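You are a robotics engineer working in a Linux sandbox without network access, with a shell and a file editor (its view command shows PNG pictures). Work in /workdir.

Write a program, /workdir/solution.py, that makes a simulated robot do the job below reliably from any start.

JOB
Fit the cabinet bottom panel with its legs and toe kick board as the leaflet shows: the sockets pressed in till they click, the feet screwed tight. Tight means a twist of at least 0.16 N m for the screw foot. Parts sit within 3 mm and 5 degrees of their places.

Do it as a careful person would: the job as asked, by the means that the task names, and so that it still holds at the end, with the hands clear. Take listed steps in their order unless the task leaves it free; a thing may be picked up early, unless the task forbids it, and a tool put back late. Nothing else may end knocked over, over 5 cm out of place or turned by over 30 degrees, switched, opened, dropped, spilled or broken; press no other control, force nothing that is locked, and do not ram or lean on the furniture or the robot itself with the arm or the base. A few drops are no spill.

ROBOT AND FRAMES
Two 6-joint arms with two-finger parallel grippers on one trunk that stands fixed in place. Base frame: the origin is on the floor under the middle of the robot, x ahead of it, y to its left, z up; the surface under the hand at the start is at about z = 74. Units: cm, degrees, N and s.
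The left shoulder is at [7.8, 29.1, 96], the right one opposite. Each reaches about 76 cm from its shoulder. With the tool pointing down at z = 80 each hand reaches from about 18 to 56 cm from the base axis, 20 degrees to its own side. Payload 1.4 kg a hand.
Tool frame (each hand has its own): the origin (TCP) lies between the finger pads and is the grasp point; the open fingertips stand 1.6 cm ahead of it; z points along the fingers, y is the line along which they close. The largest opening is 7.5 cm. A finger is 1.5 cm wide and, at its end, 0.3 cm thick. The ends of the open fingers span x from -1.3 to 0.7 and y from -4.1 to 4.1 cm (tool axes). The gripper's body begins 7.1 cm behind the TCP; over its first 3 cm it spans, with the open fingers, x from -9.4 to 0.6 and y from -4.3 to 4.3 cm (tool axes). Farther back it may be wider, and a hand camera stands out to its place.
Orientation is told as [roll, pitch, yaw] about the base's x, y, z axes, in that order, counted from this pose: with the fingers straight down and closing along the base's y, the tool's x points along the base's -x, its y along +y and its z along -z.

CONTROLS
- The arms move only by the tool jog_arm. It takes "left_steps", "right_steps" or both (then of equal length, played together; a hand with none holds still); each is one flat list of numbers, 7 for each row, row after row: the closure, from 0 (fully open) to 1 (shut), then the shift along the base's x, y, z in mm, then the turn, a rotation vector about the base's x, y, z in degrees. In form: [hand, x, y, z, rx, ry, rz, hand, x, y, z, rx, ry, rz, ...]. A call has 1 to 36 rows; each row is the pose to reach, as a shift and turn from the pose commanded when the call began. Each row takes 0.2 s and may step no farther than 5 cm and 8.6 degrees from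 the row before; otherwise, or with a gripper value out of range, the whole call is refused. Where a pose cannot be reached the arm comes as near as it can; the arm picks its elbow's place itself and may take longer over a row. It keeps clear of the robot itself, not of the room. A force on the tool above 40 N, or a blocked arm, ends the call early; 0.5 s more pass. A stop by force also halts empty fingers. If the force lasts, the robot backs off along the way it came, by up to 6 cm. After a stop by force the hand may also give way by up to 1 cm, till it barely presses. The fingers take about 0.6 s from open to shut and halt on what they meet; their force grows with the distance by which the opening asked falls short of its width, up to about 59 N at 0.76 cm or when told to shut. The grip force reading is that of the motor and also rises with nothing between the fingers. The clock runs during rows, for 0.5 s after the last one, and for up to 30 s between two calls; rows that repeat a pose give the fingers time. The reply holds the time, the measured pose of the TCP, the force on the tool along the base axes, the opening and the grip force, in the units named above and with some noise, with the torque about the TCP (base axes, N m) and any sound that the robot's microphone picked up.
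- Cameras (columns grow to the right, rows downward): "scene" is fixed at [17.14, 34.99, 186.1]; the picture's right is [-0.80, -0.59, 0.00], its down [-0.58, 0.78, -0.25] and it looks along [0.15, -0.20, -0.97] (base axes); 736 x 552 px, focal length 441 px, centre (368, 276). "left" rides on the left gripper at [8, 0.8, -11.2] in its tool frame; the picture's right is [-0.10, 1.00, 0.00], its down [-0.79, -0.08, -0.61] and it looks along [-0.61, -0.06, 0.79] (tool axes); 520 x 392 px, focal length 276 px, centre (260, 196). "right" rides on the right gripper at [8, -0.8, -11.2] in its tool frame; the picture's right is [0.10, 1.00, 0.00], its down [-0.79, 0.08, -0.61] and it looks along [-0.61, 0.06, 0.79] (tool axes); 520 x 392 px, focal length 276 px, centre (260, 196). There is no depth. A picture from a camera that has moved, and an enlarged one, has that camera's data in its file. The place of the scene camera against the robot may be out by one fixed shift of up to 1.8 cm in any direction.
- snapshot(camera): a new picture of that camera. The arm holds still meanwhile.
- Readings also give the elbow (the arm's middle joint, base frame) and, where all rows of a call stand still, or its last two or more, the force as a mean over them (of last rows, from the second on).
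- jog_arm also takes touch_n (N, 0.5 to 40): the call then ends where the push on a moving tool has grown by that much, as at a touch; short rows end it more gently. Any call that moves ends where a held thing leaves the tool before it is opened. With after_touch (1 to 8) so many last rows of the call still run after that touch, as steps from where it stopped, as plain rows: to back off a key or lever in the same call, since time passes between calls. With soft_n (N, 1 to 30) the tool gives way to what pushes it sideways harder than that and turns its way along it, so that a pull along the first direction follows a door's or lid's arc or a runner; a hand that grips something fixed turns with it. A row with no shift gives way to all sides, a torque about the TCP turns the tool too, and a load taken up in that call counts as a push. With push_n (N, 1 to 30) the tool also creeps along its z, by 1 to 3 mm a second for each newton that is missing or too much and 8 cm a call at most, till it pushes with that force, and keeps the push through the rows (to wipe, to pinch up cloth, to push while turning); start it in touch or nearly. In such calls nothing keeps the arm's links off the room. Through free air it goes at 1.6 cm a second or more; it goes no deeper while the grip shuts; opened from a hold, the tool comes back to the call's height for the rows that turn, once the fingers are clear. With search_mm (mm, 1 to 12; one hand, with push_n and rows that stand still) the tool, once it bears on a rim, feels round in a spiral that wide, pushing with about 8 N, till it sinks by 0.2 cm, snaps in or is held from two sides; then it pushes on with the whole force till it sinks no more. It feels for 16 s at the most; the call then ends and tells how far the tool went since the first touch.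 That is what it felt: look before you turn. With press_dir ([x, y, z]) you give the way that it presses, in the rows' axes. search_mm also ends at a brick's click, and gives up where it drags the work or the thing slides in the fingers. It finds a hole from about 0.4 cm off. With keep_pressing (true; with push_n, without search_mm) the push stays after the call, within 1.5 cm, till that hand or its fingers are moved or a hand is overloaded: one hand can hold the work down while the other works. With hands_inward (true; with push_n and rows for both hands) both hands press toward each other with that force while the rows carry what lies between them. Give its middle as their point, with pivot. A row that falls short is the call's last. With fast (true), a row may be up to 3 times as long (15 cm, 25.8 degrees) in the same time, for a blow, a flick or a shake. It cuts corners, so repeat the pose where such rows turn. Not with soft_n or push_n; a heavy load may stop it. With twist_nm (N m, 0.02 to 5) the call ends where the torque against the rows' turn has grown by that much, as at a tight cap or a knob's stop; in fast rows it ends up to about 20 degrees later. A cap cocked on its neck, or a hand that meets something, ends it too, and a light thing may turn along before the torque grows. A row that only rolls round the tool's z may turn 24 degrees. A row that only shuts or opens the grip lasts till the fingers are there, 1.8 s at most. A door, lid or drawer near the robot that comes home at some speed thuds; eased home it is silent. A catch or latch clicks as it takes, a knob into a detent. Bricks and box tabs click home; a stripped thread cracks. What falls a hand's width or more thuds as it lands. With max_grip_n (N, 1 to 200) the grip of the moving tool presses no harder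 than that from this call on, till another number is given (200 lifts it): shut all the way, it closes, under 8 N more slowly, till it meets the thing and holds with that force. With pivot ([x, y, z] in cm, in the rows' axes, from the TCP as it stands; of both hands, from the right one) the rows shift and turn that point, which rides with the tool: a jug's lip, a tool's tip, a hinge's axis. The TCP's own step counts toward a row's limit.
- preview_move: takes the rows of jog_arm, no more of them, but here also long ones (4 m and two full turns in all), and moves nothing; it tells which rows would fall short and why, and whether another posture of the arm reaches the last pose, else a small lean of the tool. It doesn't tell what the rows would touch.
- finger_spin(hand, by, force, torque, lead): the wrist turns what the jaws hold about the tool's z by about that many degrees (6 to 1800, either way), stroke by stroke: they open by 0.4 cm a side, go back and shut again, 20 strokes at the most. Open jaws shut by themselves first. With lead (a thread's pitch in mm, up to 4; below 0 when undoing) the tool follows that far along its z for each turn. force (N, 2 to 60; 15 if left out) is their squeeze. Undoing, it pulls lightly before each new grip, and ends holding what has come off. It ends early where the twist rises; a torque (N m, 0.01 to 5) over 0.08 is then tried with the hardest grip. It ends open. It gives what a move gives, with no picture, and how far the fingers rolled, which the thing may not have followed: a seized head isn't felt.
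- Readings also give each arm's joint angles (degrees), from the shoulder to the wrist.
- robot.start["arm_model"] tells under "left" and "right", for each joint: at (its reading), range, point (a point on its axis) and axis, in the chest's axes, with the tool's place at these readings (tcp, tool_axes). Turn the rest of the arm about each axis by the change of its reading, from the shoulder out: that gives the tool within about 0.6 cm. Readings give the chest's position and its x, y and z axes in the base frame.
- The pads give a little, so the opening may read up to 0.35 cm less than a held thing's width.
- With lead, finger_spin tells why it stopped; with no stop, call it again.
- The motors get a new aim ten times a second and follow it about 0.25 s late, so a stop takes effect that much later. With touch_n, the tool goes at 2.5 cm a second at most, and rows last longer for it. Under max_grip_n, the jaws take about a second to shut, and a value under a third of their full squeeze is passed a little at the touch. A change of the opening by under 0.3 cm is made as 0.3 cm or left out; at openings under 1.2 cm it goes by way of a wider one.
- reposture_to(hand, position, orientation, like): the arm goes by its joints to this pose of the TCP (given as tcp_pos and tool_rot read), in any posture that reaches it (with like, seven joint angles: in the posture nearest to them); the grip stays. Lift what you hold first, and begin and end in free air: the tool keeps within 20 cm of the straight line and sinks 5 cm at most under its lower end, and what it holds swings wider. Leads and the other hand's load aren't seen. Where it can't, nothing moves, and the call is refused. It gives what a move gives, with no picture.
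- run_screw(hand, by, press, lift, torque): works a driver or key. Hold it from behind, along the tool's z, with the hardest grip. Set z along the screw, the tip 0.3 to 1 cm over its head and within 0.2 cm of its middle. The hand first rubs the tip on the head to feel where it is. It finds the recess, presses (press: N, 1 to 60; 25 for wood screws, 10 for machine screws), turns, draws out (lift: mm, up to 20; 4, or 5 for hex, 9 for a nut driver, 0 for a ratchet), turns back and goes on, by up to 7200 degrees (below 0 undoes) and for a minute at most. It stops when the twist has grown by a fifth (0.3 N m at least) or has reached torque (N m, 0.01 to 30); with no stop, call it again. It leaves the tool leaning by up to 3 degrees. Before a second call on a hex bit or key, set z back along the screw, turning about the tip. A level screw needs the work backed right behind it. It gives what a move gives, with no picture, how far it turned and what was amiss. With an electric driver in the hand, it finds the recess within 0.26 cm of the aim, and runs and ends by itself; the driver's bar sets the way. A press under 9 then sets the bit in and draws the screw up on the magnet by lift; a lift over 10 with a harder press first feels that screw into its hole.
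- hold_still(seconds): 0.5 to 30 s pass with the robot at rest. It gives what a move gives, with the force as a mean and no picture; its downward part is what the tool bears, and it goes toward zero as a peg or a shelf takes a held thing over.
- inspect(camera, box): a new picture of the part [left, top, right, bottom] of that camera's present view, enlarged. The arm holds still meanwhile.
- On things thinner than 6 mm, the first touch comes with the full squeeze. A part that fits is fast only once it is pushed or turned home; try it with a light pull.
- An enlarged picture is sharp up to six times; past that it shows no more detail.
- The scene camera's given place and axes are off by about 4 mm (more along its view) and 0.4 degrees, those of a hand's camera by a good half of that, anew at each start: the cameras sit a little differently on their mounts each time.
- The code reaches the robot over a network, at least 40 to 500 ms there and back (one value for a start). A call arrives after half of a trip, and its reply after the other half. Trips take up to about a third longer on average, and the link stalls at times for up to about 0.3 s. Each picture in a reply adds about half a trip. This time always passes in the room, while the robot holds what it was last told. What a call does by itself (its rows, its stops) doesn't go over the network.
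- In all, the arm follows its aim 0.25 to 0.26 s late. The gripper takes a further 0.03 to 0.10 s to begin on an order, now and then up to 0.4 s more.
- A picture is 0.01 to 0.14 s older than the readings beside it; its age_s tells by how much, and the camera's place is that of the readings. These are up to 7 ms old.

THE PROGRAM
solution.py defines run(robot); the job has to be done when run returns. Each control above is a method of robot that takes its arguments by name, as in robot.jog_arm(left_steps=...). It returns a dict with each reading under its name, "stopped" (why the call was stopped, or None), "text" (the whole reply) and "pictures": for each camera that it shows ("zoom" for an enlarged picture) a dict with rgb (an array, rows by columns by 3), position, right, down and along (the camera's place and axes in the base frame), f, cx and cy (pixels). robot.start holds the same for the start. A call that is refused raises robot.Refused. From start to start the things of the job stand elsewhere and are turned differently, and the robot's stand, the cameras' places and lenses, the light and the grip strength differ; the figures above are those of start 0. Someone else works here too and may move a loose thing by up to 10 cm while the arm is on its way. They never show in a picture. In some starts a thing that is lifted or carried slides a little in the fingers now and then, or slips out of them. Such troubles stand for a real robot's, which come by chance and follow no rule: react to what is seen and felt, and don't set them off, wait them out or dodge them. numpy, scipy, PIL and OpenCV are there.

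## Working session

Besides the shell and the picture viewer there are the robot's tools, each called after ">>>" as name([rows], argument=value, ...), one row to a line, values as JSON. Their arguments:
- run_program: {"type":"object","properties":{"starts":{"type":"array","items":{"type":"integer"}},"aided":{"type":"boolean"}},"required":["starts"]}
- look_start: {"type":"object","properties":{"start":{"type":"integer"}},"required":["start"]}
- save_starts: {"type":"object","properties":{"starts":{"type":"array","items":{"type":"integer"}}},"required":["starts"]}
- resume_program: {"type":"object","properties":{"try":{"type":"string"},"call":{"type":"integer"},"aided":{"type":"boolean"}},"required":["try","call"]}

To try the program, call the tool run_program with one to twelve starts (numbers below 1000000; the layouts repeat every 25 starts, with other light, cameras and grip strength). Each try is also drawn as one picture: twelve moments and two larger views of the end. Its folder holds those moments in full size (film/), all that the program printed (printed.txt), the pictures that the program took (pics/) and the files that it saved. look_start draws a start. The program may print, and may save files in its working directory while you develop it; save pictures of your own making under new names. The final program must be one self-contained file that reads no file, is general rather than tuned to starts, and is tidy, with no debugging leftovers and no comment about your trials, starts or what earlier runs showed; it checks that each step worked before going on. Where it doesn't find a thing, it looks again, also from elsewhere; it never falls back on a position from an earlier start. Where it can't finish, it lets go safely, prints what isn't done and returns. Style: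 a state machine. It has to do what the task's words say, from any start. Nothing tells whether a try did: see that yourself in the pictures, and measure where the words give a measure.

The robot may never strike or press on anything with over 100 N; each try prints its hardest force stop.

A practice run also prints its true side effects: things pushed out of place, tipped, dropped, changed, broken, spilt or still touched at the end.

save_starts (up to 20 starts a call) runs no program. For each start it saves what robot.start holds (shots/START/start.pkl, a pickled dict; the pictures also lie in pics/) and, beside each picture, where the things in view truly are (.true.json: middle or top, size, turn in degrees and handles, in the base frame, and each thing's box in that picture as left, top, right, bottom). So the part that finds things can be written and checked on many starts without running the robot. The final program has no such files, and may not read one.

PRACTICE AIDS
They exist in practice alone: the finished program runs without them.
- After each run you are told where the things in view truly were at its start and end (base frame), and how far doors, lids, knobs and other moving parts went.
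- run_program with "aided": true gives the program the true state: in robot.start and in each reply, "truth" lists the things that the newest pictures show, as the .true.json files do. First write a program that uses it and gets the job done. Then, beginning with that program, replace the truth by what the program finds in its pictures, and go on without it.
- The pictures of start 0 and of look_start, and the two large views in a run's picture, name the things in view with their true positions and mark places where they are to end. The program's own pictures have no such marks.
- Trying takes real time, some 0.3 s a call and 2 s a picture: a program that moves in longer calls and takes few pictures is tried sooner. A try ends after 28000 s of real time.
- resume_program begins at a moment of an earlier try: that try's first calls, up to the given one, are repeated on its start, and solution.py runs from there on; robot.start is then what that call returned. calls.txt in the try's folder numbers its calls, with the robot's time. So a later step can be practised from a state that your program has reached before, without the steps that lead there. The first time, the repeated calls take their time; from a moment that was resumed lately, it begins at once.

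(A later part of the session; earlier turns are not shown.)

View /workdir/tmp/a.jpg

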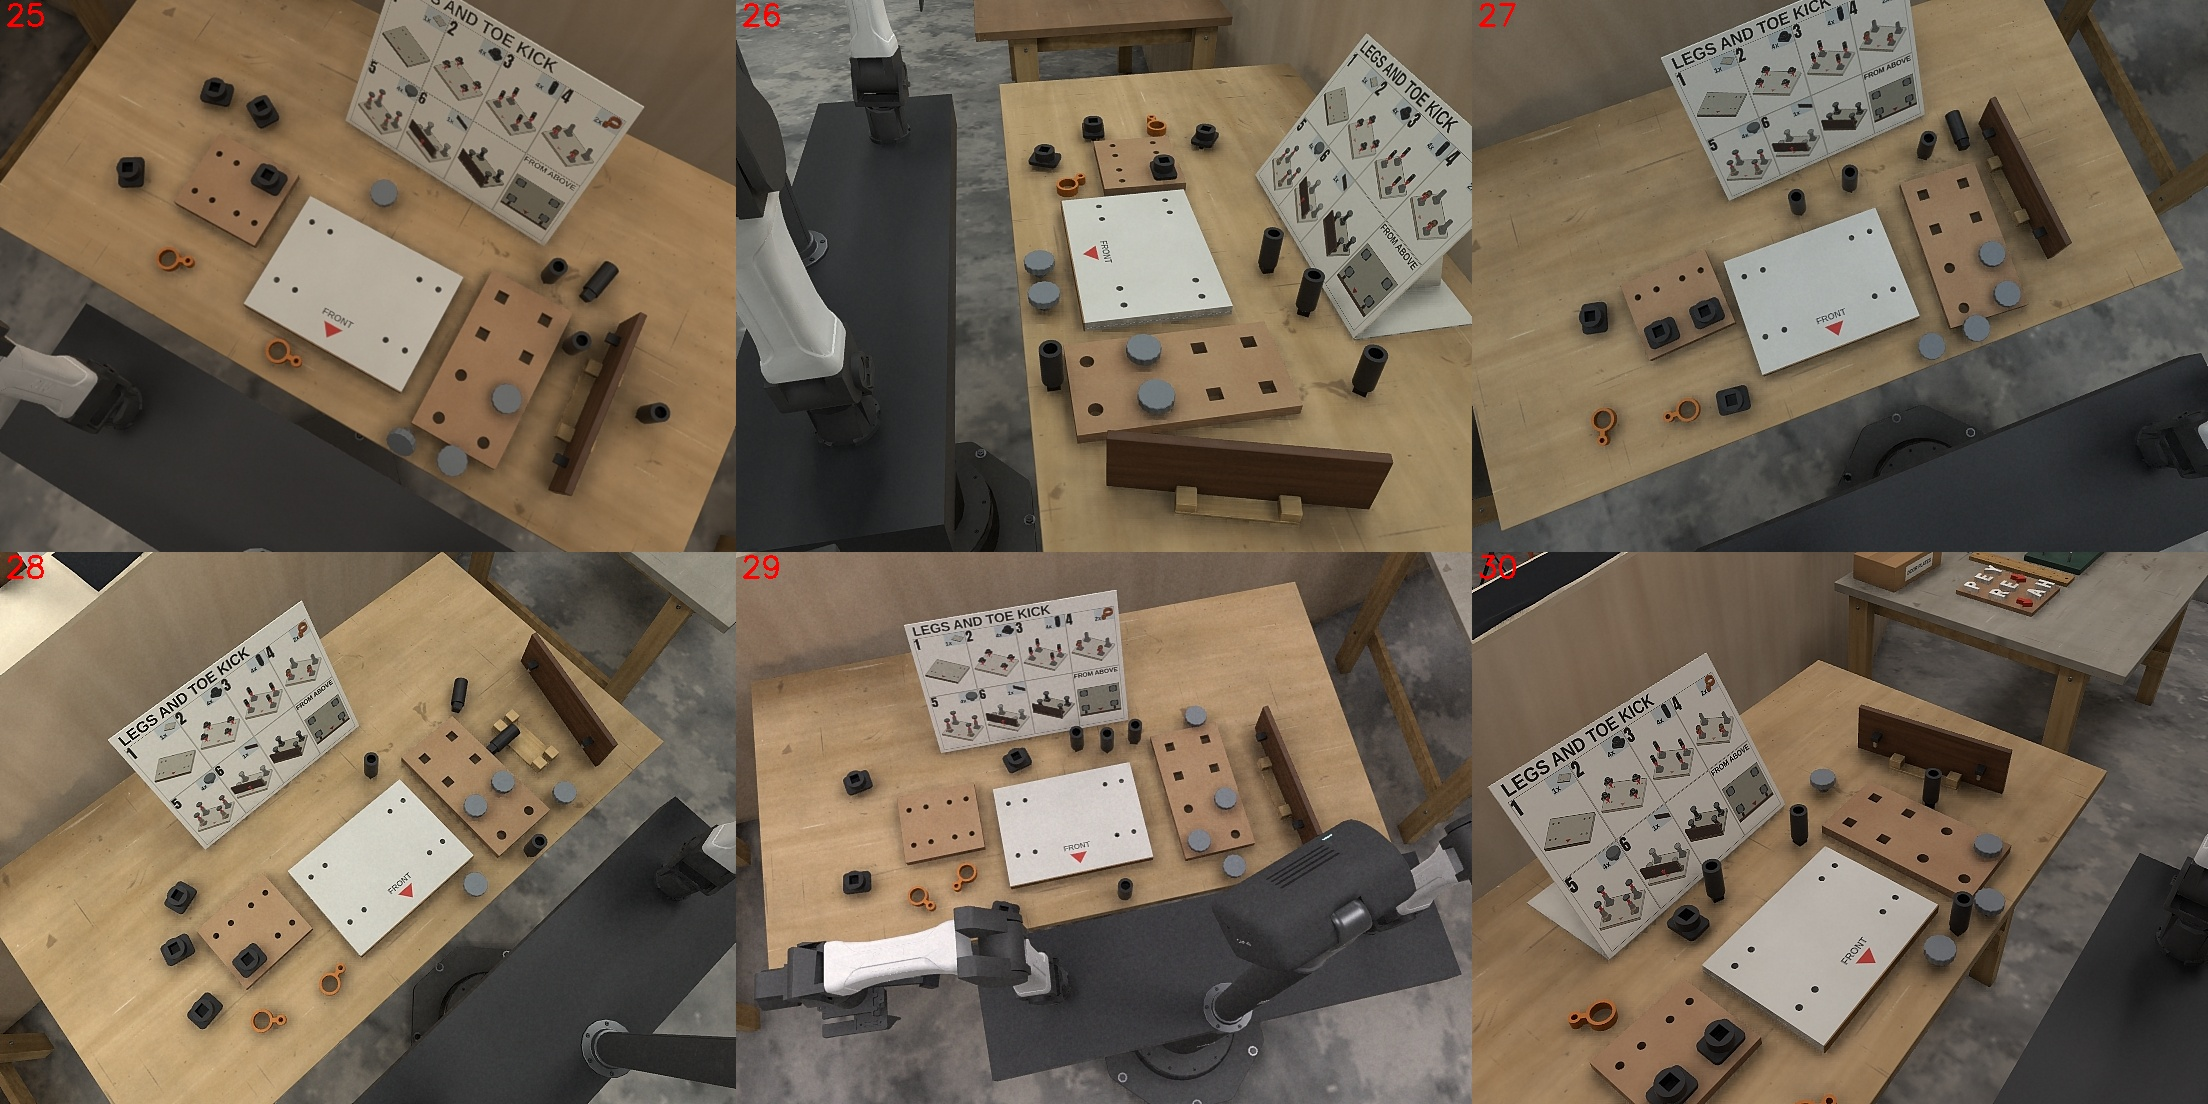

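View /workdir/tmp/b.jpg

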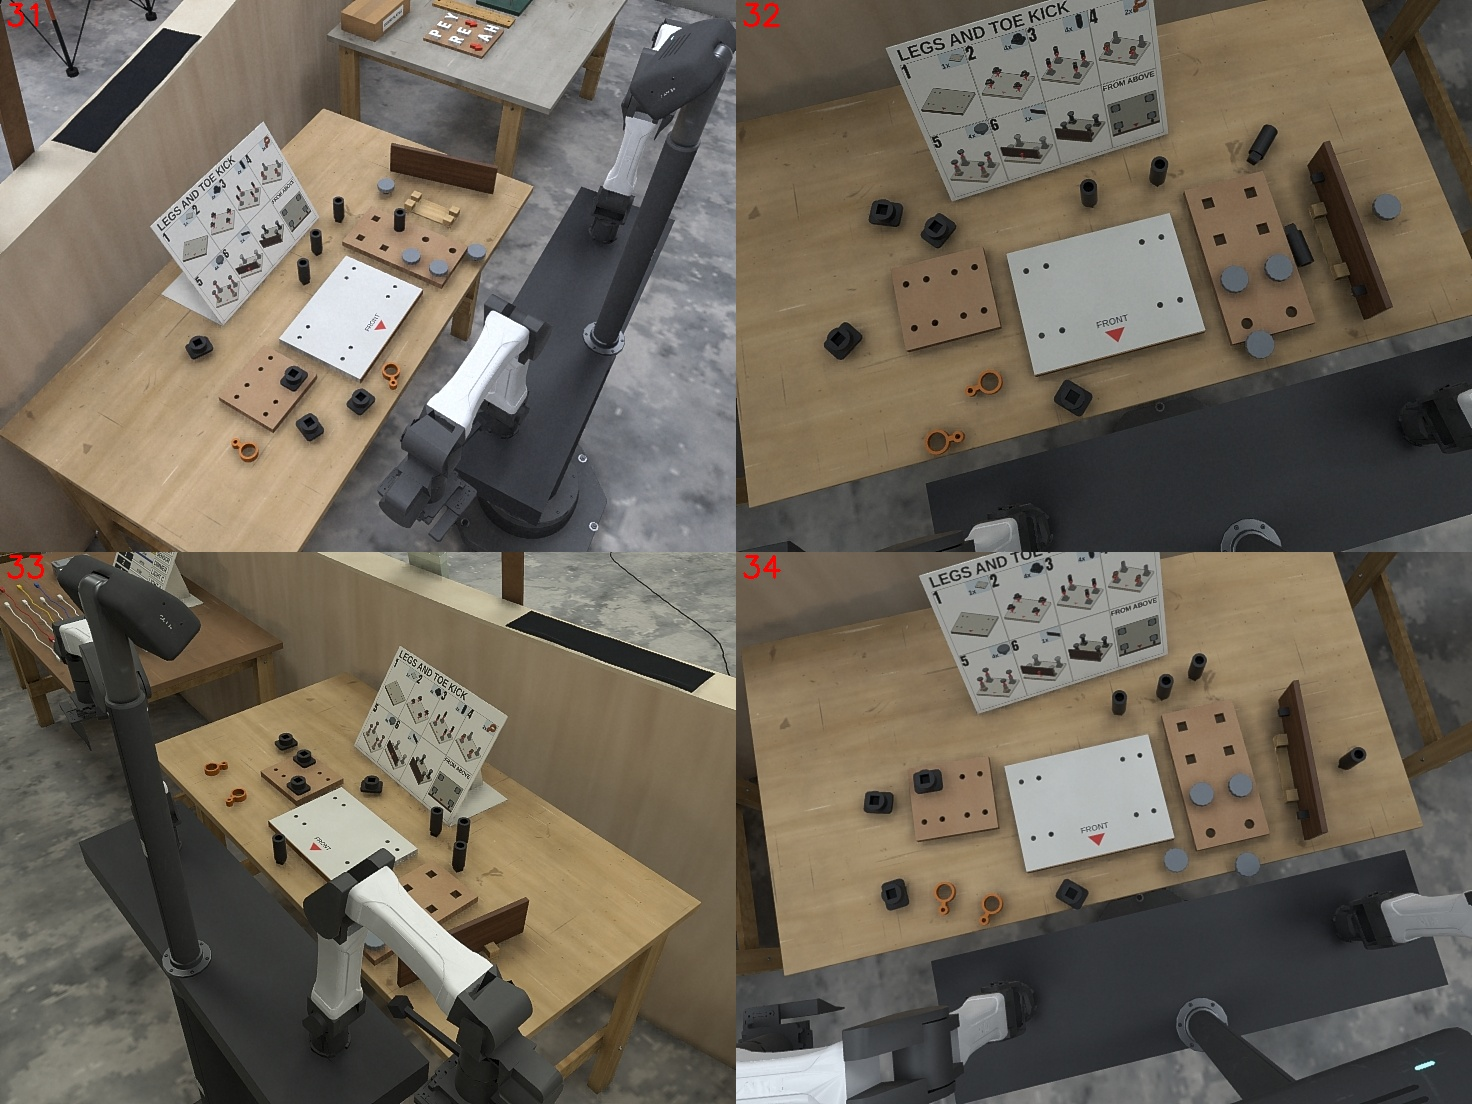

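```bash
cd /workdir && cut -c1-190 runs/015_start3/out.txt | sed -n 1,140p
```

```text
[5 4] panel [43.58  5.38 75.8 ] -0.16945967401212722 [-0.17 -0.09  0.94]
[7 12] cal left [  7.46  34.2   79.09  67.96  58.22 -57.76] [ 0.86 -0.91 -0.28 -1.06 -1.97 -4.81] 0.98 0.88 [-0.03 -0.06  0.08  0.01 -0.09  0.01]
[9 15] cal left [ 31.13  31.8   71.23  70.65  87.12 -30.96] [ 0.52  0.42 -0.3   0.6   1.75 -3.29] 0.95 0.95 [-0.02  0.01 -0.03 -0.06 -0.07  0.1 ]
[11 19] cal left [ 27.28  -4.35 132.7   19.4   81.84  20.34] [-0.02  0.19 -0.2   1.01  0.57 -0.44] 0.98 0.95 [-0.11 -0.02  0.02 -0.06 -0.07  0.01]
[13 22] cal left [ 38.44  -3.61 131.81  20.29  96.09  41.92] [-0.09 -0.15  0.06  0.08  0.24 -0.05] 0.99 0.92 [-0.03 -0.   -0.01  0.04 -0.08 -0.09]
[15 26] cal left [ 57.11  26.53  90.97  57.41 120.85  39.87] [-0.07 -0.18  0.01 -0.14  0.52 -0.14] 0.98 0.97 [-0.03  0.02  0.03 -0.06 -0.09  0.06]
[17 29] cal left [ 52.06  37.6   68.73  74.07 114.04  34.5 ] [0.02 0.21 0.01 0.11 0.33 0.06] 0.99 0.93 [ 0.    0.03  0.01 -0.01 -0.07  0.01]
[17 29] errors [ 0.33 -0.51 -0.15  0.5   0.35  5.85  0.07  0.07  0.06  0.45  0.52  0.6  -0.17  1.46 -0.5   0.35 -0.57  0.01  0.01 -0.03  0.   -0.04 -0.08  0.04] [-0.08 -0.07  0.08 -0.09 -0.1
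 [ 0.87  0.62  0.24 -0.62  0.05  0.15]
 [ 0.33  1.87 -0.57 -0.6   0.06  1.21]
 [-0.67 -0.65  0.63  0.38  0.05 -0.13]
 [-0.91 -3.93  0.25 -0.25  0.46 -1.19]
 [ 0.83  2.28 -0.19  0.03  1.12  0.11]]
[20 40] cal right [ 21.68  37.66  73.58  61.02  58.74 -41.19] [ 1.83  0.66  0.44  2.46 -1.43 -1.03] 0.97 0.97 [ 0.04 -0.01 -0.12 -0.05 -0.09 -0.  ]
[22 44] cal right [ 33.5   42.69  54.63  71.46  77.01 -54.74] [ 0.2   0.19 -0.18  1.54  0.   -0.17] 0.97 0.95 [-0.    0.03  0.04  0.01 -0.08 -0.07]
[24 47] cal right [ 55.43  42.69  57.49  70.32 108.55  -3.73] [-0.27  0.16 -0.13  1.26  0.27 -0.01] 0.98 0.93 [-0.04  0.09 -0.03  0.01 -0.1  -0.07]
[26 50] cal right [ 63.01  32.12  83.09  51.24 118.7   35.83] [-0.19 -0.06  0.12  0.2   0.36  0.11] 0.98 0.92 [ 0.   -0.02 -0.02 -0.06 -0.11 -0.03]
[28 54] cal right [ 52.23   9.7  116.68  21.06 101.69  60.81] [ 0.03 -0.18  0.   -0.05  0.11 -0.25] 0.98 0.87 [ 0.01 -0.07  0.02 -0.08 -0.07  0.05]
[30 58] cal right [ 34.59   7.91 119.19  19.11  77.29  19.24] [-0.11  0.01 -0.01 -0.01  0.03  0.01] 0.98 0.97 [-0.02  0.07  0.01 -0.04 -0.09  0.04]
[30 58] errors [ 0.15 -0.26 -0.74  4.3   1.44 -0.96  0.07  0.06  0.06  0.37  0.58  0.6   0.49  0.41 -0.71 -0.19 -0.41  0.06  0.02  0.    0.01  0.05  0.07 -0.02] [ 0.04  0.01 -0.11 -0.05 -0.1
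 [-0.31  1.02 -0.3   0.01 -0.17  0.76]
 [ 0.41 -0.84  0.57 -0.3   0.43  0.4 ]
 [-0.94  1.17 -0.05 -0.07  0.93  0.49]
 [ 1.6  -1.02  0.23  0.77  0.51 -1.24]
 [-1.02  0.27  0.01 -0.09  0.08 -0.07]]
[33 77] pick socket left cost 0.22 [ 0.2  -0.03  0.12  0.16  0.12 -0.62] 0.99 1.00 0.94
[35 83] pick socket left cost 0.23 [ 0.01  0.22  0.01  0.38 -0.14  0.01] 1.00 1.00 0.90
[36 85]  at [ 0.16 -0.06  0.04  0.17 -0.22 -0.24]
[37 87]  width 3.81 [ 0.22  0.02  0.11  0.31 -0.39 -0.11]
[40 93]  inhand [-0.01 -0.12 -0.11  0.24 -0.09 -0.13] 1.00 0.73 0.90 [0.02 0.01 0.02 0.29 0.28 0.37]
[40 93]  panel [-0.01 -0.02 -0.02  0.1  -0.    0.08] 0.92 0.47 0.82 part off [-0.12 -0.05  2.32 -0.46  0.21  0.04]
[41 95]  at [-0.08  0.01 -0.08  0.12  0.14 -0.11]
[42 95]  inhand [-0.01  0.06 -0.01  0.08  0.09  0.12] 0.83 0.73 0.77 [0.02 0.01 0.02 0.28 0.28 0.4 ]
[42 95]  panel [-0.04 -0.02 -0.02  0.1   0.02  0.02] 0.95 0.44 0.82 part off [-0.05  0.08  1.33  0.05  0.2  -0.18]
[43 102]    seek (0, 0) r0.5 F3 w1.0 -> [-0.   -0.08  0.75 -0.42  0.11 -0.19] F 2.3 [2.0, -1.7, 2.0] 3.81 
[44 104]   push  0.45 11 -> [ 0.07 -0.16  0.66 -0.39 -0.13 -0.35] F 11.3 [2.6, -3.6, 10.8] 3.81
[45 104]  inhand [-0.   -0.    0.04 -0.21 -0.04 -0.11] 0.79 0.72 0.82 [0.02 0.01 0.02 0.28 0.27 0.41]
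[45 104]    seen [ 0.08 -0.02  0.41  0.02 -0.09 -0.14] (np.float64(0.9192546583850931), np.float64(0.42933333333333334), 0.8170356750488281)
[46 106]    reply jog_arm {'heard': 'snap'}
[46 106]   push  0.66 18 -> [ 0.05 -0.2   0.3   0.05  0.03 -0.27] F 16.0 [-0.1, 0.7, 14.1] 3.81
[47 108]   push unload 0.00 0 -> [ 0.05 -0.07  0.01 -0.21 -0.32 -0.27] F -0.0 [2.7, -3.6, -1.3] 3.81
[51 118] truth [([47.1, 36.1, 76.6], -88.0, 0), ([57.9, 45.3, 75.8], -100.0, 0), ([40.2, -5.5, 76.6], 90.0, 0), ([65.7, 39.0, 75.8], -70.0, 0)]
[53 154] pick leg right cost 0.53 [-0.14  0.23 -0.06  0.22 -0.16 -0.99] 0.94 1.00 0.92
[54 166]  at [-0.04  0.11  0.03  0.26 -0.08  0.4 ]
[55 168]  width 2.86 [-0.01  0.01  0.04  0.03 -0.1   0.09]
[58 172]  inhand [ 0.05  0.05 -0.12 -0.31 -0.13 -1.34] 0.31 0.28 0.56 [0.09 0.01 0.11 0.25 0.55 1.63]
[58 172]  panel [-0.08  0.08 -0.03 -0.04  0.1   0.2 ] 0.92 0.47 0.81 part off [ 0.1   0.07  3.3   0.23 -0.6   1.49]
[58 172]  under [ 0.04 -0.01 -0.03  0.14 -0.18 -0.11] 1.00 0.78 0.91
[59 175]  at [-0.09 -0.06 -0.09 -0.22  0.26  0.09]
[60 175]  inhand [ 0.03 -0.01  0.16  0.14  1.56 -0.53] 0.15 0.29 0.40 [0.09 0.01 0.12 0.28 0.59 1.8 ]
[60 175]  panel [-0.01 -0.01 -0.02 -0.05  0.04  0.05] 0.93 0.45 0.81 part off [-0.18  0.    1.83 -0.28  1.89  0.73]
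[60 175]  under [ 0.04 -0.01 -0.02  0.07 -0.08  0.  ] 1.00 0.73 0.89
[61 182]    seek (0, 0) r0.5 F3 w1.0 -> [-0.03 -0.33  1.48 -1.04 -0.17 -0.15] F 1.6 [0.3, 2.1, 3.3] 2.86 
[62 183]   push  1.18 3 -> [ 0.02 -0.37  1.49 -0.4  -0.35 -0.27] F 3.1 [2.4, 1.4, 6.6] 2.86
[63 183]  inhand [ 0.    0.01 -0.08 -0.1  -0.82  0.39] 0.08 0.28 0.39 [0.1  0.01 0.12 0.23 0.57 1.8 ]
[63 183]    seen [-0.05 -0.34  1.58 -0.36 -1.16 -0.53] (np.float64(0.9202453987730062), np.float64(0.4323607427055703), 0.7882730960845947)
[64 186]   push out 3.10 0 -> [-0.12 -0.09  2.85 -0.3   0.22  0.03] F -0.0 [5.0, 3.7, -0.7] 2.86
[66 188]  inhand [-0.03  0.02 -0.15  0.16 -1.53  1.93] 0.27 0.28 0.53 [0.09 0.01 0.11 0.24 0.56 1.72]
[66 188]  panel [-0.    0.02  0.02 -0.01  0.03  0.06] 0.95 0.46 0.80 part off [-0.02 -0.1   3.01 -0.07 -1.44 -2.07]
[66 188]  under [ 0.04 -0.01 -0.03  0.09 -0.17 -0.1 ] 0.97 0.76 0.91
[67 190]  at [ 0.04 -0.06 -0.06  0.08  0.13  0.04]
[68 190]  inhand [ 0.03 -0.01 -0.04 -0.04  0.04 -0.68] 0.19 0.28 0.44 [0.1  0.01 0.13 0.24 0.67 1.87]
[68 190]  panel [ 0.03 -0.01  0.01 -0.03  0.07 -0.07] 0.90 0.45 0.80 part off [-0.03 -0.02  2.09  0.06  0.13  0.85]
[68 190]  under [ 0.04 -0.02 -0.03  0.02 -0.23 -0.07] 0.94 0.73 0.90
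[69 197]    seek (0, 0) r0.5 F3 w1.0 -> [ 0.03 -0.06  0.53 -0.44 -0.06 -0.19] F -0.3 [2.1, 2.1, -1.0] 2.86 
[70 199]   push  0.60 3 -> [ 0.04 -0.05  0.04 -0.28 -0.37 -0.17] F 0.7 [-0.2, 0.7, 1.8] 2.86
[71 199]  inhand [ 0.04 -0.03  0.02 -0.1   0.58  0.28] 0.00 0.28 0.33 [0.11 0.02 0.14 0.33 0.73 7.25]
[71 199]    seen [-0.02 -0.04  0.03 -0.08  0.23 -0.46] (np.float64(0.8846153846153846), np.float64(0.41379310344827586), 0.7955452799797058)
[72 201]   push  0.00 3 -> [ 0.03 -0.05  0.03 -0.28 -0.36 -0.17] F 2.7 [0.9, 1.2, 4.6] 2.86
[73 203]   push  0.00 6 -> [ 0.06 -0.04  0.02 -0.17 -0.14 -0.17] F 4.9 [0.8, 1.2, 8.9] 2.86
[74 205]   push  0.00 10 -> [ 0.06 -0.01  0.03 -0.05 -0.21 -0.06] F 9.5 [1.3, 1.5, 11.6] 2.86
[75 207]   push unload 0.03 0 -> [-0.02 -0.02  0.05 -0.1  -0.12 -0.04] F -0.0 [-1.7, -1.0, -0.7] 2.86
[79 215] truth [([61.3, -6.7, 77.8], -5.0, 0), ([40.2, -5.5, 80.6], 0.0, 0), ([48.1, -32.6, 75.9], 42.0, 79), ([62.2, -33.4, 75.5], 38.0, 90)]
[81 223] pick clip left cost 4.37 [-0.44  2.34 -0.03  0.16  0.    2.95] 0.63 1.00 0.54
[83 225] pick clip left cost 4.37 [ 0.02  0.1  -0.02  0.09  0.02  1.91] 0.57 1.00 0.53
[84 228]  at [-0.02 -0.01 -0.01 -0.09 -0.36 -0.37]
[85 230]  width 3.86 [-0.05 -0.07 -0.02 -0.24 -0.14  0.18]
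[88 235]  inhand [-0.35 -0.12  0.33  0.5   1.03  0.33] 0.62 0.63 0.60 [0.07 0.02 0.04 0.39 0.43 1.1 ]
[88 235]  panel [-0.05 -0.02 -0.   -0.03  0.04  0.1 ] 1.00 0.26 0.58 part off [ 0.55 -0.15  7.46 -0.29  0.96 -0.78]
[88 235]  under [ 0.07 -0.05 -0.02 -0.01  0.12  1.23] 0.59 0.81 0.61
[89 237]  at [-0.05 -0.   -0.15 -0.07  0.1  -0.15]
[90 237]  inhand [ 0.03  0.04  0.13 -2.23 -0.43 -3.15] 0.60 0.66 0.61 [0.07 0.01 0.04 0.47 0.48 0.39]
[90 237]  panel [-0.11 -0.09  0.01 -0.04  0.02  0.04] 1.00 0.27 0.64 part off [ 0.06  0.11  6.21 -0.27 -0.33  3.76]
[90 237]  under [ 0.08 -0.03 -0.01  0.12  0.04  1.19] 0.48 0.66 0.54
[91 244]    seek (0, 0) r0.5 F3 w1.0 -> [-0.11  0.03  5.76 -0.11  0.31 -0.18] F 2.1 [-1.4, 2.5, 1.7] 3.79 
[92 246]   push  5.46 3 -> [-0.09  0.02  5.81 -0.16  0.09 -0.18] F 3.3 [0.3, -1.8, 5.7] 3.79
[93 246]  inhand [-0.09 -0.05  0.04  1.35 -0.33  2.35] 0.60 0.66 0.61 [0.08 0.01 0.04 0.42 0.5  0.36]
[93 246]    seen [-0.04 -0.02  5.85  0.23 -0.12 -2.9 ] (np.float64(1.0), np.float64(0.2661290322580645), 0.6081797480583191)
[94 249]   push out 7.50 0 -> [-0.12  0.08  7.24  0.25  0.38  0.09] F -0.0 [0.5, -1.1, -1.1] 3.79
[96 250]  inhand [ 0.01 -0.05 -0.02  1.1   0.09  2.22] 0.61 0.66 0.61 [0.07 0.01 0.04 0.42 0.46 0.36]
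[96 250]  panel [ 0.02  0.1   0.   -0.04  0.05  0.2 ] 1.00 0.26 0.58 part off [-0.08 -0.14  7.36  0.63  0.17 -2.76]
[96 250]  under [ 0.11 -0.03 -0.01  0.06 -0.01  0.13] 0.54 0.80 0.57
[97 253]  at [-0.06  0.08 -0.02 -0.06 -0.11  0.24]
[98 253]  inhand [-0.07  0.   -0.01  0.23 -0.38 -0.04] 0.61 0.64 0.60 [0.08 0.02 0.04 0.43 0.5  0.59]
[98 253]  panel [-0.03  0.01 -0.02  0.    0.04  0.17] 1.00 0.27 0.64 part off [ 0.04  0.18  6.55 -0.31 -0.48  0.16]
[98 253]  under [ 0.09 -0.02 -0.01  0.01  0.04  1.34] 0.49 0.78 0.56
[99 260]    seek (0, 0) r0.5 F3 w1.0 -> [-0.14  0.1   5.85 -0.64  0.2  -0.11] F 3.8 [-3.7, 5.7, 1.9] 3.79 
[100 262]   push  5.55 3 -> [-0.11  0.01  5.88 -0.65 -0.22 -0.  ] F 3.9 [-0.4, -1.1, 4.7] 3.79
[101 262]  inhand [-0.04  0.03  0.06 -0.93 -0.06 -1.28] 0.58 0.66 0.62 [0.09 0.01 0.05 0.45 0.57 0.38]
[101 262]    seen [-0.02  0.1   5.79 -0.62 -0.24  1.69] (np.float64(1.0), np.float64(0.2756756756756757), 0.6387426257133484)
[102 264]   push out 7.50 0 -> [-0.09  0.23  6.92  0.7   0.42  0.14] F -0.9 [0.1, -1.2, -1.2] 3.79
[104 266]  inhand [ 0.01  0.02  0.03 -0.88  0.18 -0.62] 0.59 0.67 0.61 [0.08 0.01 0.04 0.43 0.52 0.38]
[104 266]  panel [-0.04 -0.01  0.01 -0.05  0.04  0.09] 1.00 0.27 0.61 part off [-0.05  0.21  7.06  0.87  0.41  0.94]
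[104 266]  under [ 0.1  -0.04 -0.01  0.03  0.01  1.95] 0.54 0.81 0.58
[105 268]  at [ 0.01  0.08 -0.05  0.1   0.02  0.08]
[106 268]  inhand [-0.04  0.   -0.    0.11 -0.21 -0.05] 0.60 0.66 0.60 [0.08 0.01 0.05 0.44 0.54 0.38]
[106 268]  panel [-0.01  0.05  0.   -0.01 -0.    0.17] 0.99 0.28 0.62 part off [ 0.    0.02  6.48 -0.06 -0.13 -0.03]
[106 268]  under [ 0.14 -0.03 -0.    0.04  0.02  0.54] 0.44 0.70 0.54
[107 275]    seek (0.2, 0) r0.5 F3 w1.0 -> [-0.03  0.06  5.82 -0.14  0.68 -0.28] F 2.6 [-1.5, 1.8, 1.7] 3.79 
[108 277]   push  5.52 3 -> [ 0.1  -0.03  5.83 -0.35 -0.18 -0.03] F 2.9 [0.6, -0.9, 4.3] 3.79
[109 277]  inhand [ 0.03 -0.02 -0.03 -0.55  0.24 -1.21] 0.59 0.67 0.62 [0.07 0.01 0.04 0.47 0.44 0.38]
[109 277]    seen [ 0.13  0.11  5.84 -0.57  0.13  1.43] (np.float64(1.0), np.float64(0.261455525606469), 0.6288941502571106)
[110 280]   push out 7.50 0 -> [-0.03  0.3   7.02  0.7   0.58  0.17] F -0.8 [3.3, -4.6, -1.7] 3.79
[112 281]  inhand [ 0.13 -0.07 -0.06  0.87  0.62  0.88] 0.61 0.67 0.61 [0.06 0.01 0.04 0.4  0.44 0.34]
[112 281]  panel [-0.08 -0.09 -0.01 -0.01  0.02  0.04] 1.00 0.27 0.60 part off [-0.05  0.16  7.18  0.16  0.73 -1.18]
[112 281]  under [ 0.11 -0.01 -0.   -0.   -0.01  0.71] 0.54 0.82 0.58
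[113 283]  at [-0.11  0.02  0.03 -0.17  0.24 -0.19]
[114 283]  inhand [-0.1   0.06  0.09 -1.09 -0.63 -1.39] 0.59 0.67 0.60 [0.08 0.01 0.04 0.44 0.49 0.38]
[114 283]  panel [-0.1  -0.08 -0.04 -0.03  0.02  0.03] 1.00 0.27 0.65 part off [ 0.03  0.06  6.55 -0.16 -0.39  1.59]
[114 283]  under [ 0.11 -0.   -0.01  0.06  0.05  0.83] 0.46 0.71 0.55
[115 290]    seek (0, -0.2) r0.5 F3 w1.0 -> [-0.15 -0.16  5.85 -0.36  0.21 -0.2 ] F 3.1 [-1.8, 1.0, 1.1] 3.79 
[116 292]   push  5.55 3 -> [-0.15 -0.18  5.84 -0.3  -0.11 -0.24] F 3.7 [0.9, -0.4, 5.0] 3.79
[117 292]  inhand [ 0.02  0.   -0.07  0.91  0.31  0.54] 0.62 0.66 0.61 [0.08 0.06 0.04 0.4  0.49 2.81]
[117 292]    seen [-0.24 -0.15  5.83 -0.57  0.23 -1.22] (np.float64(1.0), np.float64(0.25474254742547425), 0.6351132988929749)
[118 296]   push out 7.50 0 -> [-0.2   0.09  7.03  0.32  0.48 -0.04] F -0.1 [-0.3, -0.5, -1.4] 3.79
[120 297]  inhand [ 0.01  0.05 -0.07  0.64  0.42  0.58] 0.62 0.66 0.61 [0.08 0.07 0.04 0.4  0.48 3.46]
[120 297]  panel [ 0.03  0.1  -0.   -0.02 -0.01  0.21] 1.00 0.28 0.62 part off [-0.24  0.02  7.24  0.15  0.85 -0.97]
[120 297]  under [ 0.1   0.01 -0.01  0.07 -0.01  0.61] 0.53 0.77 0.57
[121 299]  at [-0.1   0.03  0.22 -0.24  0.05 -0.07]
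[122 299]  inhand [ 0.02 -0.12  0.03 -0.56 -0.27 -0.12] 0.59 0.67 0.61 [0.07 0.01 0.04 0.43 0.44 0.37]
[122 299]  panel [-0.08 -0.06  0.   -0.06  0.03  0.07] 1.00 0.27 0.61 part off [ 0.01  0.07  6.68  0.16 -0.26  0.52]
[122 299]  under [ 0.08  0.   -0.01  0.03  0.04  1.11] 0.49 0.72 0.56
[123 306]    seek (-0.2, 0) r0.5 F3 w1.0 -> [-0.37  0.07  5.79 -0.36  0.38 -0.23] F 3.0 [-1.6, 2.5, 1.9] 3.79 
[124 308]   push  5.49 3 -> [-0.38 -0.03  5.85 -0.32 -0.16 -0.16] F 3.5 [1.6, -3.7, 4.4] 3.79
[125 308]  inhand [-0.01  0.1   0.01  0.06  0.21  0.32] 0.59 0.67 0.61 [0.07 0.01 0.04 0.44 0.49 0.38]
[125 308]    seen [-0.36  0.14  5.85 -0.1   0.13 -0.41] (np.float64(1.0), np.float64(0.27100271002710025), 0.6420111060142517)
[126 311]   push out 7.50 0 -> [-0.19  0.22  6.92  0.41  0.65  0.1 ] F -0.3 [0.7, -1.4, -0.4] 3.79
[128 312]  inhand [-0.05  0.05 -0.02  1.95  0.14  2.18] 0.63 0.63 0.61 [0.08 0.01 0.04 0.41 0.48 0.36]
[128 312]  panel [ 0.05  0.08  0.01 -0.01  0.02  0.22] 0.99 0.27 0.60 part off [-0.2   0.03  7.23 -0.03  0.62 -2.89]
[128 312]  under [ 0.11 -0.   -0.01  0.04  0.02  0.91] 0.52 0.78 0.58
```

```bash
cd /workdir && cut -c1-220 runs/016_start3/out.txt | tail -50; ls runs/016_start3 | head -30; cat runs/016_start3/printed.txt | tail -5
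```

```text
[58 609]    turn -> [  -0.15    0.02    0.44   -0.23    0.1  -104.74] F 1.9 [-3.8, -3.3, 2.8] 4.67 
[58 609]    total 1782 tq [0.01, 0.08, 0.07] [-0.11  0.84  0.3   0.06 -0.01  0.16] 
[59 609]  inhand [-0.18  0.07  0.   -0.42  1.46 -0.53] 0.84 0.53 0.84 [0.02 0.04 0.03 0.27 0.27 2.71]
[59 609]    seen [  -0.01   -0.09    0.51    0.46    1.52 -104.16] [([40.2, -5.6, 84.7], -2.0, 0)]
[60 611]    open -> [  -0.01   -0.05    0.44   -0.16    0.21 -104.62] F -0.0 [0.0, -0.5, -0.5] 5.97 
[62 618]    back -> [ -0.06   0.09   0.33   0.07  -0.29 104.81] F -0.2 [5.3, 3.8, 0.2] 5.97 
[64 625]    turn -> [-0.01  0.    0.31  0.17  0.21  0.34] F 1.5 [0.5, -0.4, 2.1] 4.66 
[64 625]    total 1887 tq [-0.02, 0.01, 0.06] [0.13 0.71 0.53 0.79 0.51 0.33] 
[65 629]    turn -> [  -0.02   -0.05    0.27    0.02    0.18 -104.68] F 2.1 [-0.5, 0.3, 2.5] 4.66 
[65 629]    total 1992 tq [-0.06, 0.0, 0.07] [0.1  0.92 0.05 0.51 0.03 0.42] 
[66 629]  inhand [-0.15  0.01 -0.    0.24  1.4  -0.56] 0.84 0.54 0.83 [0.02 0.04 0.03 0.28 0.26 2.73]
[66 629]    seen [   0.05   -0.13    0.36   -0.08    1.7  -104.19] [([40.2, -5.6, 84.6], 148.0, 0)]
[67 631]    open -> [  -0.11   -0.06    0.2    -0.21   -0.02 -104.61] F -0.0 [-3.0, -2.6, -1.2] 6.05 
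[69 638]    back -> [  0.03   0.07   0.38  -0.03  -0.52 104.86] F 0.2 [1.5, 0.6, 0.5] 6.05 
[71 645]    turn -> [-0.03  0.06  0.22  0.    0.09  0.59] F 1.5 [5.0, 3.1, 2.4] 4.67 
[71 645]    total 2096 tq [0.02, 0.02, 0.1] [-0.05  0.71  0.65  0.67  0.36  0.45] 
[72 649]    reply jog_arm {'stopped': 'stopped in row 13 (right hand): the torque grew by the amount asked; the commanded pose is now the measured one', 'stopped in row 13 (right hand)': 'the torque grew by the amount as
[72 649]    turn -> [  0.03   0.05   0.21  -0.03  -0.07 -73.5 ] F -0.5 [1.6, 1.6, 0.5] 4.66 stopped in row 13 (right hand): the torque grew by the amount asked; the commanded pose is now the measured one
[72 649]    total 2170 tq [-0.01, 0.05, 0.15] [-0.19  0.28  0.59  2.95  0.54  0.3 ] time_s: 649.3|left_tcp_pos: [8.76, 54.37, 100.19]|left_tool_rot: [0.1, 0.2, 79.5]|left_contact_force: [0.0, 0.7, -0.6]|left_wrist_torque
[73 649]  inhand [-0.23  0.02  0.05 -0.18  0.63  0.23] 0.83 0.52 0.87 [0.04 0.02 0.03 0.27 0.24 2.76]
[73 649]    seen [  0.14  -0.09   0.23   0.26   0.78 -73.51] [([40.2, -5.5, 84.5], -29.0, 1)]
[74 651]    tighten -> [  0.01   0.02   0.17   0.02  -0.01 -74.26] F 1.0 [-4.9, -4.8, 1.0] 4.66 
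[74 651]    tq [-0.11, 0.03, 0.31] [-0.01  0.6   0.01  0.85  0.04  1.16]
[75 653]    tighten -> [ -0.01   0.12   0.17  -0.08  -0.45 -75.29] F 1.0 [0.9, -0.7, 1.1] 4.66 
[75 653]    tq [-0.08, 0.07, 0.48] [-0.33  0.62 -0.04  1.05 -0.34  1.8 ]
[76 654]    tighten -> [  0.05   0.06   0.16  -0.18  -0.45 -76.75] F 0.9 [-0.7, -2.0, -0.3] 4.67 
[76 654]    tq [-0.05, 0.03, 0.44] [-0.22  0.57  0.02  1.1  -0.34  2.4 ]
[77 656]    tighten -> [ -0.03   0.24   0.2    0.09  -0.67 -78.79] F 1.4 [3.7, 0.4, 1.5] 4.66 
[77 656]    tq [-0.07, 0.13, 0.49] [-0.53  0.73 -0.16  1.28 -0.5   2.06]
[78 657]    tighten -> [  0.     0.18   0.15  -0.12  -0.95 -80.71] F 0.9 [-2.1, -3.0, 1.4] 4.66 
[78 657]    tq [-0.02, 0.02, 0.53] [-0.58  0.58 -0.04  1.17 -0.79  2.09]
[79 658]    tighten -> [  0.06   0.14   0.16  -0.22  -0.92 -81.96] F 0.8 [-1.9, -3.5, 0.4] 4.66 
[79 658]    tq [-0.04, 0.03, 0.58] [-0.49  0.54  0.03  1.25 -0.77  2.89]
[80 660]    tighten -> [  0.1    0.08   0.17  -0.57  -1.16 -83.69] F 0.1 [1.0, -1.3, 1.7] 4.66 
[80 660]    tq [0.0, -0.01, 0.67] [-0.51  0.31  0.43  0.88 -1.03  3.12]
[81 661]    tighten -> [  0.01   0.16   0.17  -0.42  -1.46 -85.3 ] F 0.8 [-1.9, -2.9, 0.3] 4.66 
[81 661]    tq [-0.03, -0.03, 0.73] [-0.77  0.54  0.05  1.18 -1.27  3.21]
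[82 662]    tighten -> [ -0.02   0.19   0.18  -0.37  -1.35 -86.75] F 1.0 [-0.3, -1.3, 1.6] 4.67 
[82 662]    tq [0.0, 0.0, 0.75] [-0.77  0.61 -0.07  1.35 -1.19  3.72]
[83 664]    tighten -> [ -0.08   0.31   0.18  -0.18  -1.34 -89.26] F 1.1 [-1.1, -1.4, 0.6] 4.67 
[83 664]    tq [-0.06, -0.02, 0.72] [-0.93  0.63 -0.09  1.29 -1.2   3.06]
[84 665]    tighten -> [ -0.17   0.41   0.16  -0.28  -1.59 -90.61] F 1.0 [-5.4, -4.6, 0.4] 4.67 
[84 665]    tq [-0.01, 0.01, 0.8] [-1.2   0.6  -0.09  1.31 -1.43  3.38]
[85 667]    tighten -> [ -0.23   0.52   0.17  -0.33  -1.53 -92.85] F 0.6 [-3.0, -2.0, 1.1] 4.67 
[85 667]    tq [-0.13, -0.01, 0.63] [-1.34  0.46  0.19  1.   -1.4   3.  ]
[86 668]    tighten -> [ -0.26   0.58   0.17  -0.34  -1.48 -95.42] F 0.2 [-1.3, -1.0, 0.3] 4.67 
[86 668]    tq [-0.1, 0.01, 0.66] [-1.41  0.32  0.44  0.66 -1.37  2.38]
[87 669]    tighten -> [ -0.23   0.57   0.21  -0.28  -1.52 -97.3 ] F 0.3 [0.0, 0.0, 0.8] 4.67 
[87 669]    tq [-0.06, 0.0, 0.64] [-1.38  0.35  0.46  0.66 -1.41  2.51]
[90 673] [([39.8, -5.0, 84.5], -30.0, 1)]
calls.txt
film
film.png
k0003_in.jpg
k0010_in.jpg
k0017_in.jpg
k0024_in.jpg
k0031_in.jpg
k0038_in.jpg
k0045_in.jpg
k0052_in.jpg
k0059_in.jpg
k0066_in.jpg
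k0073_in.jpg
out.txt
pics
printed.txt
solution.py
```

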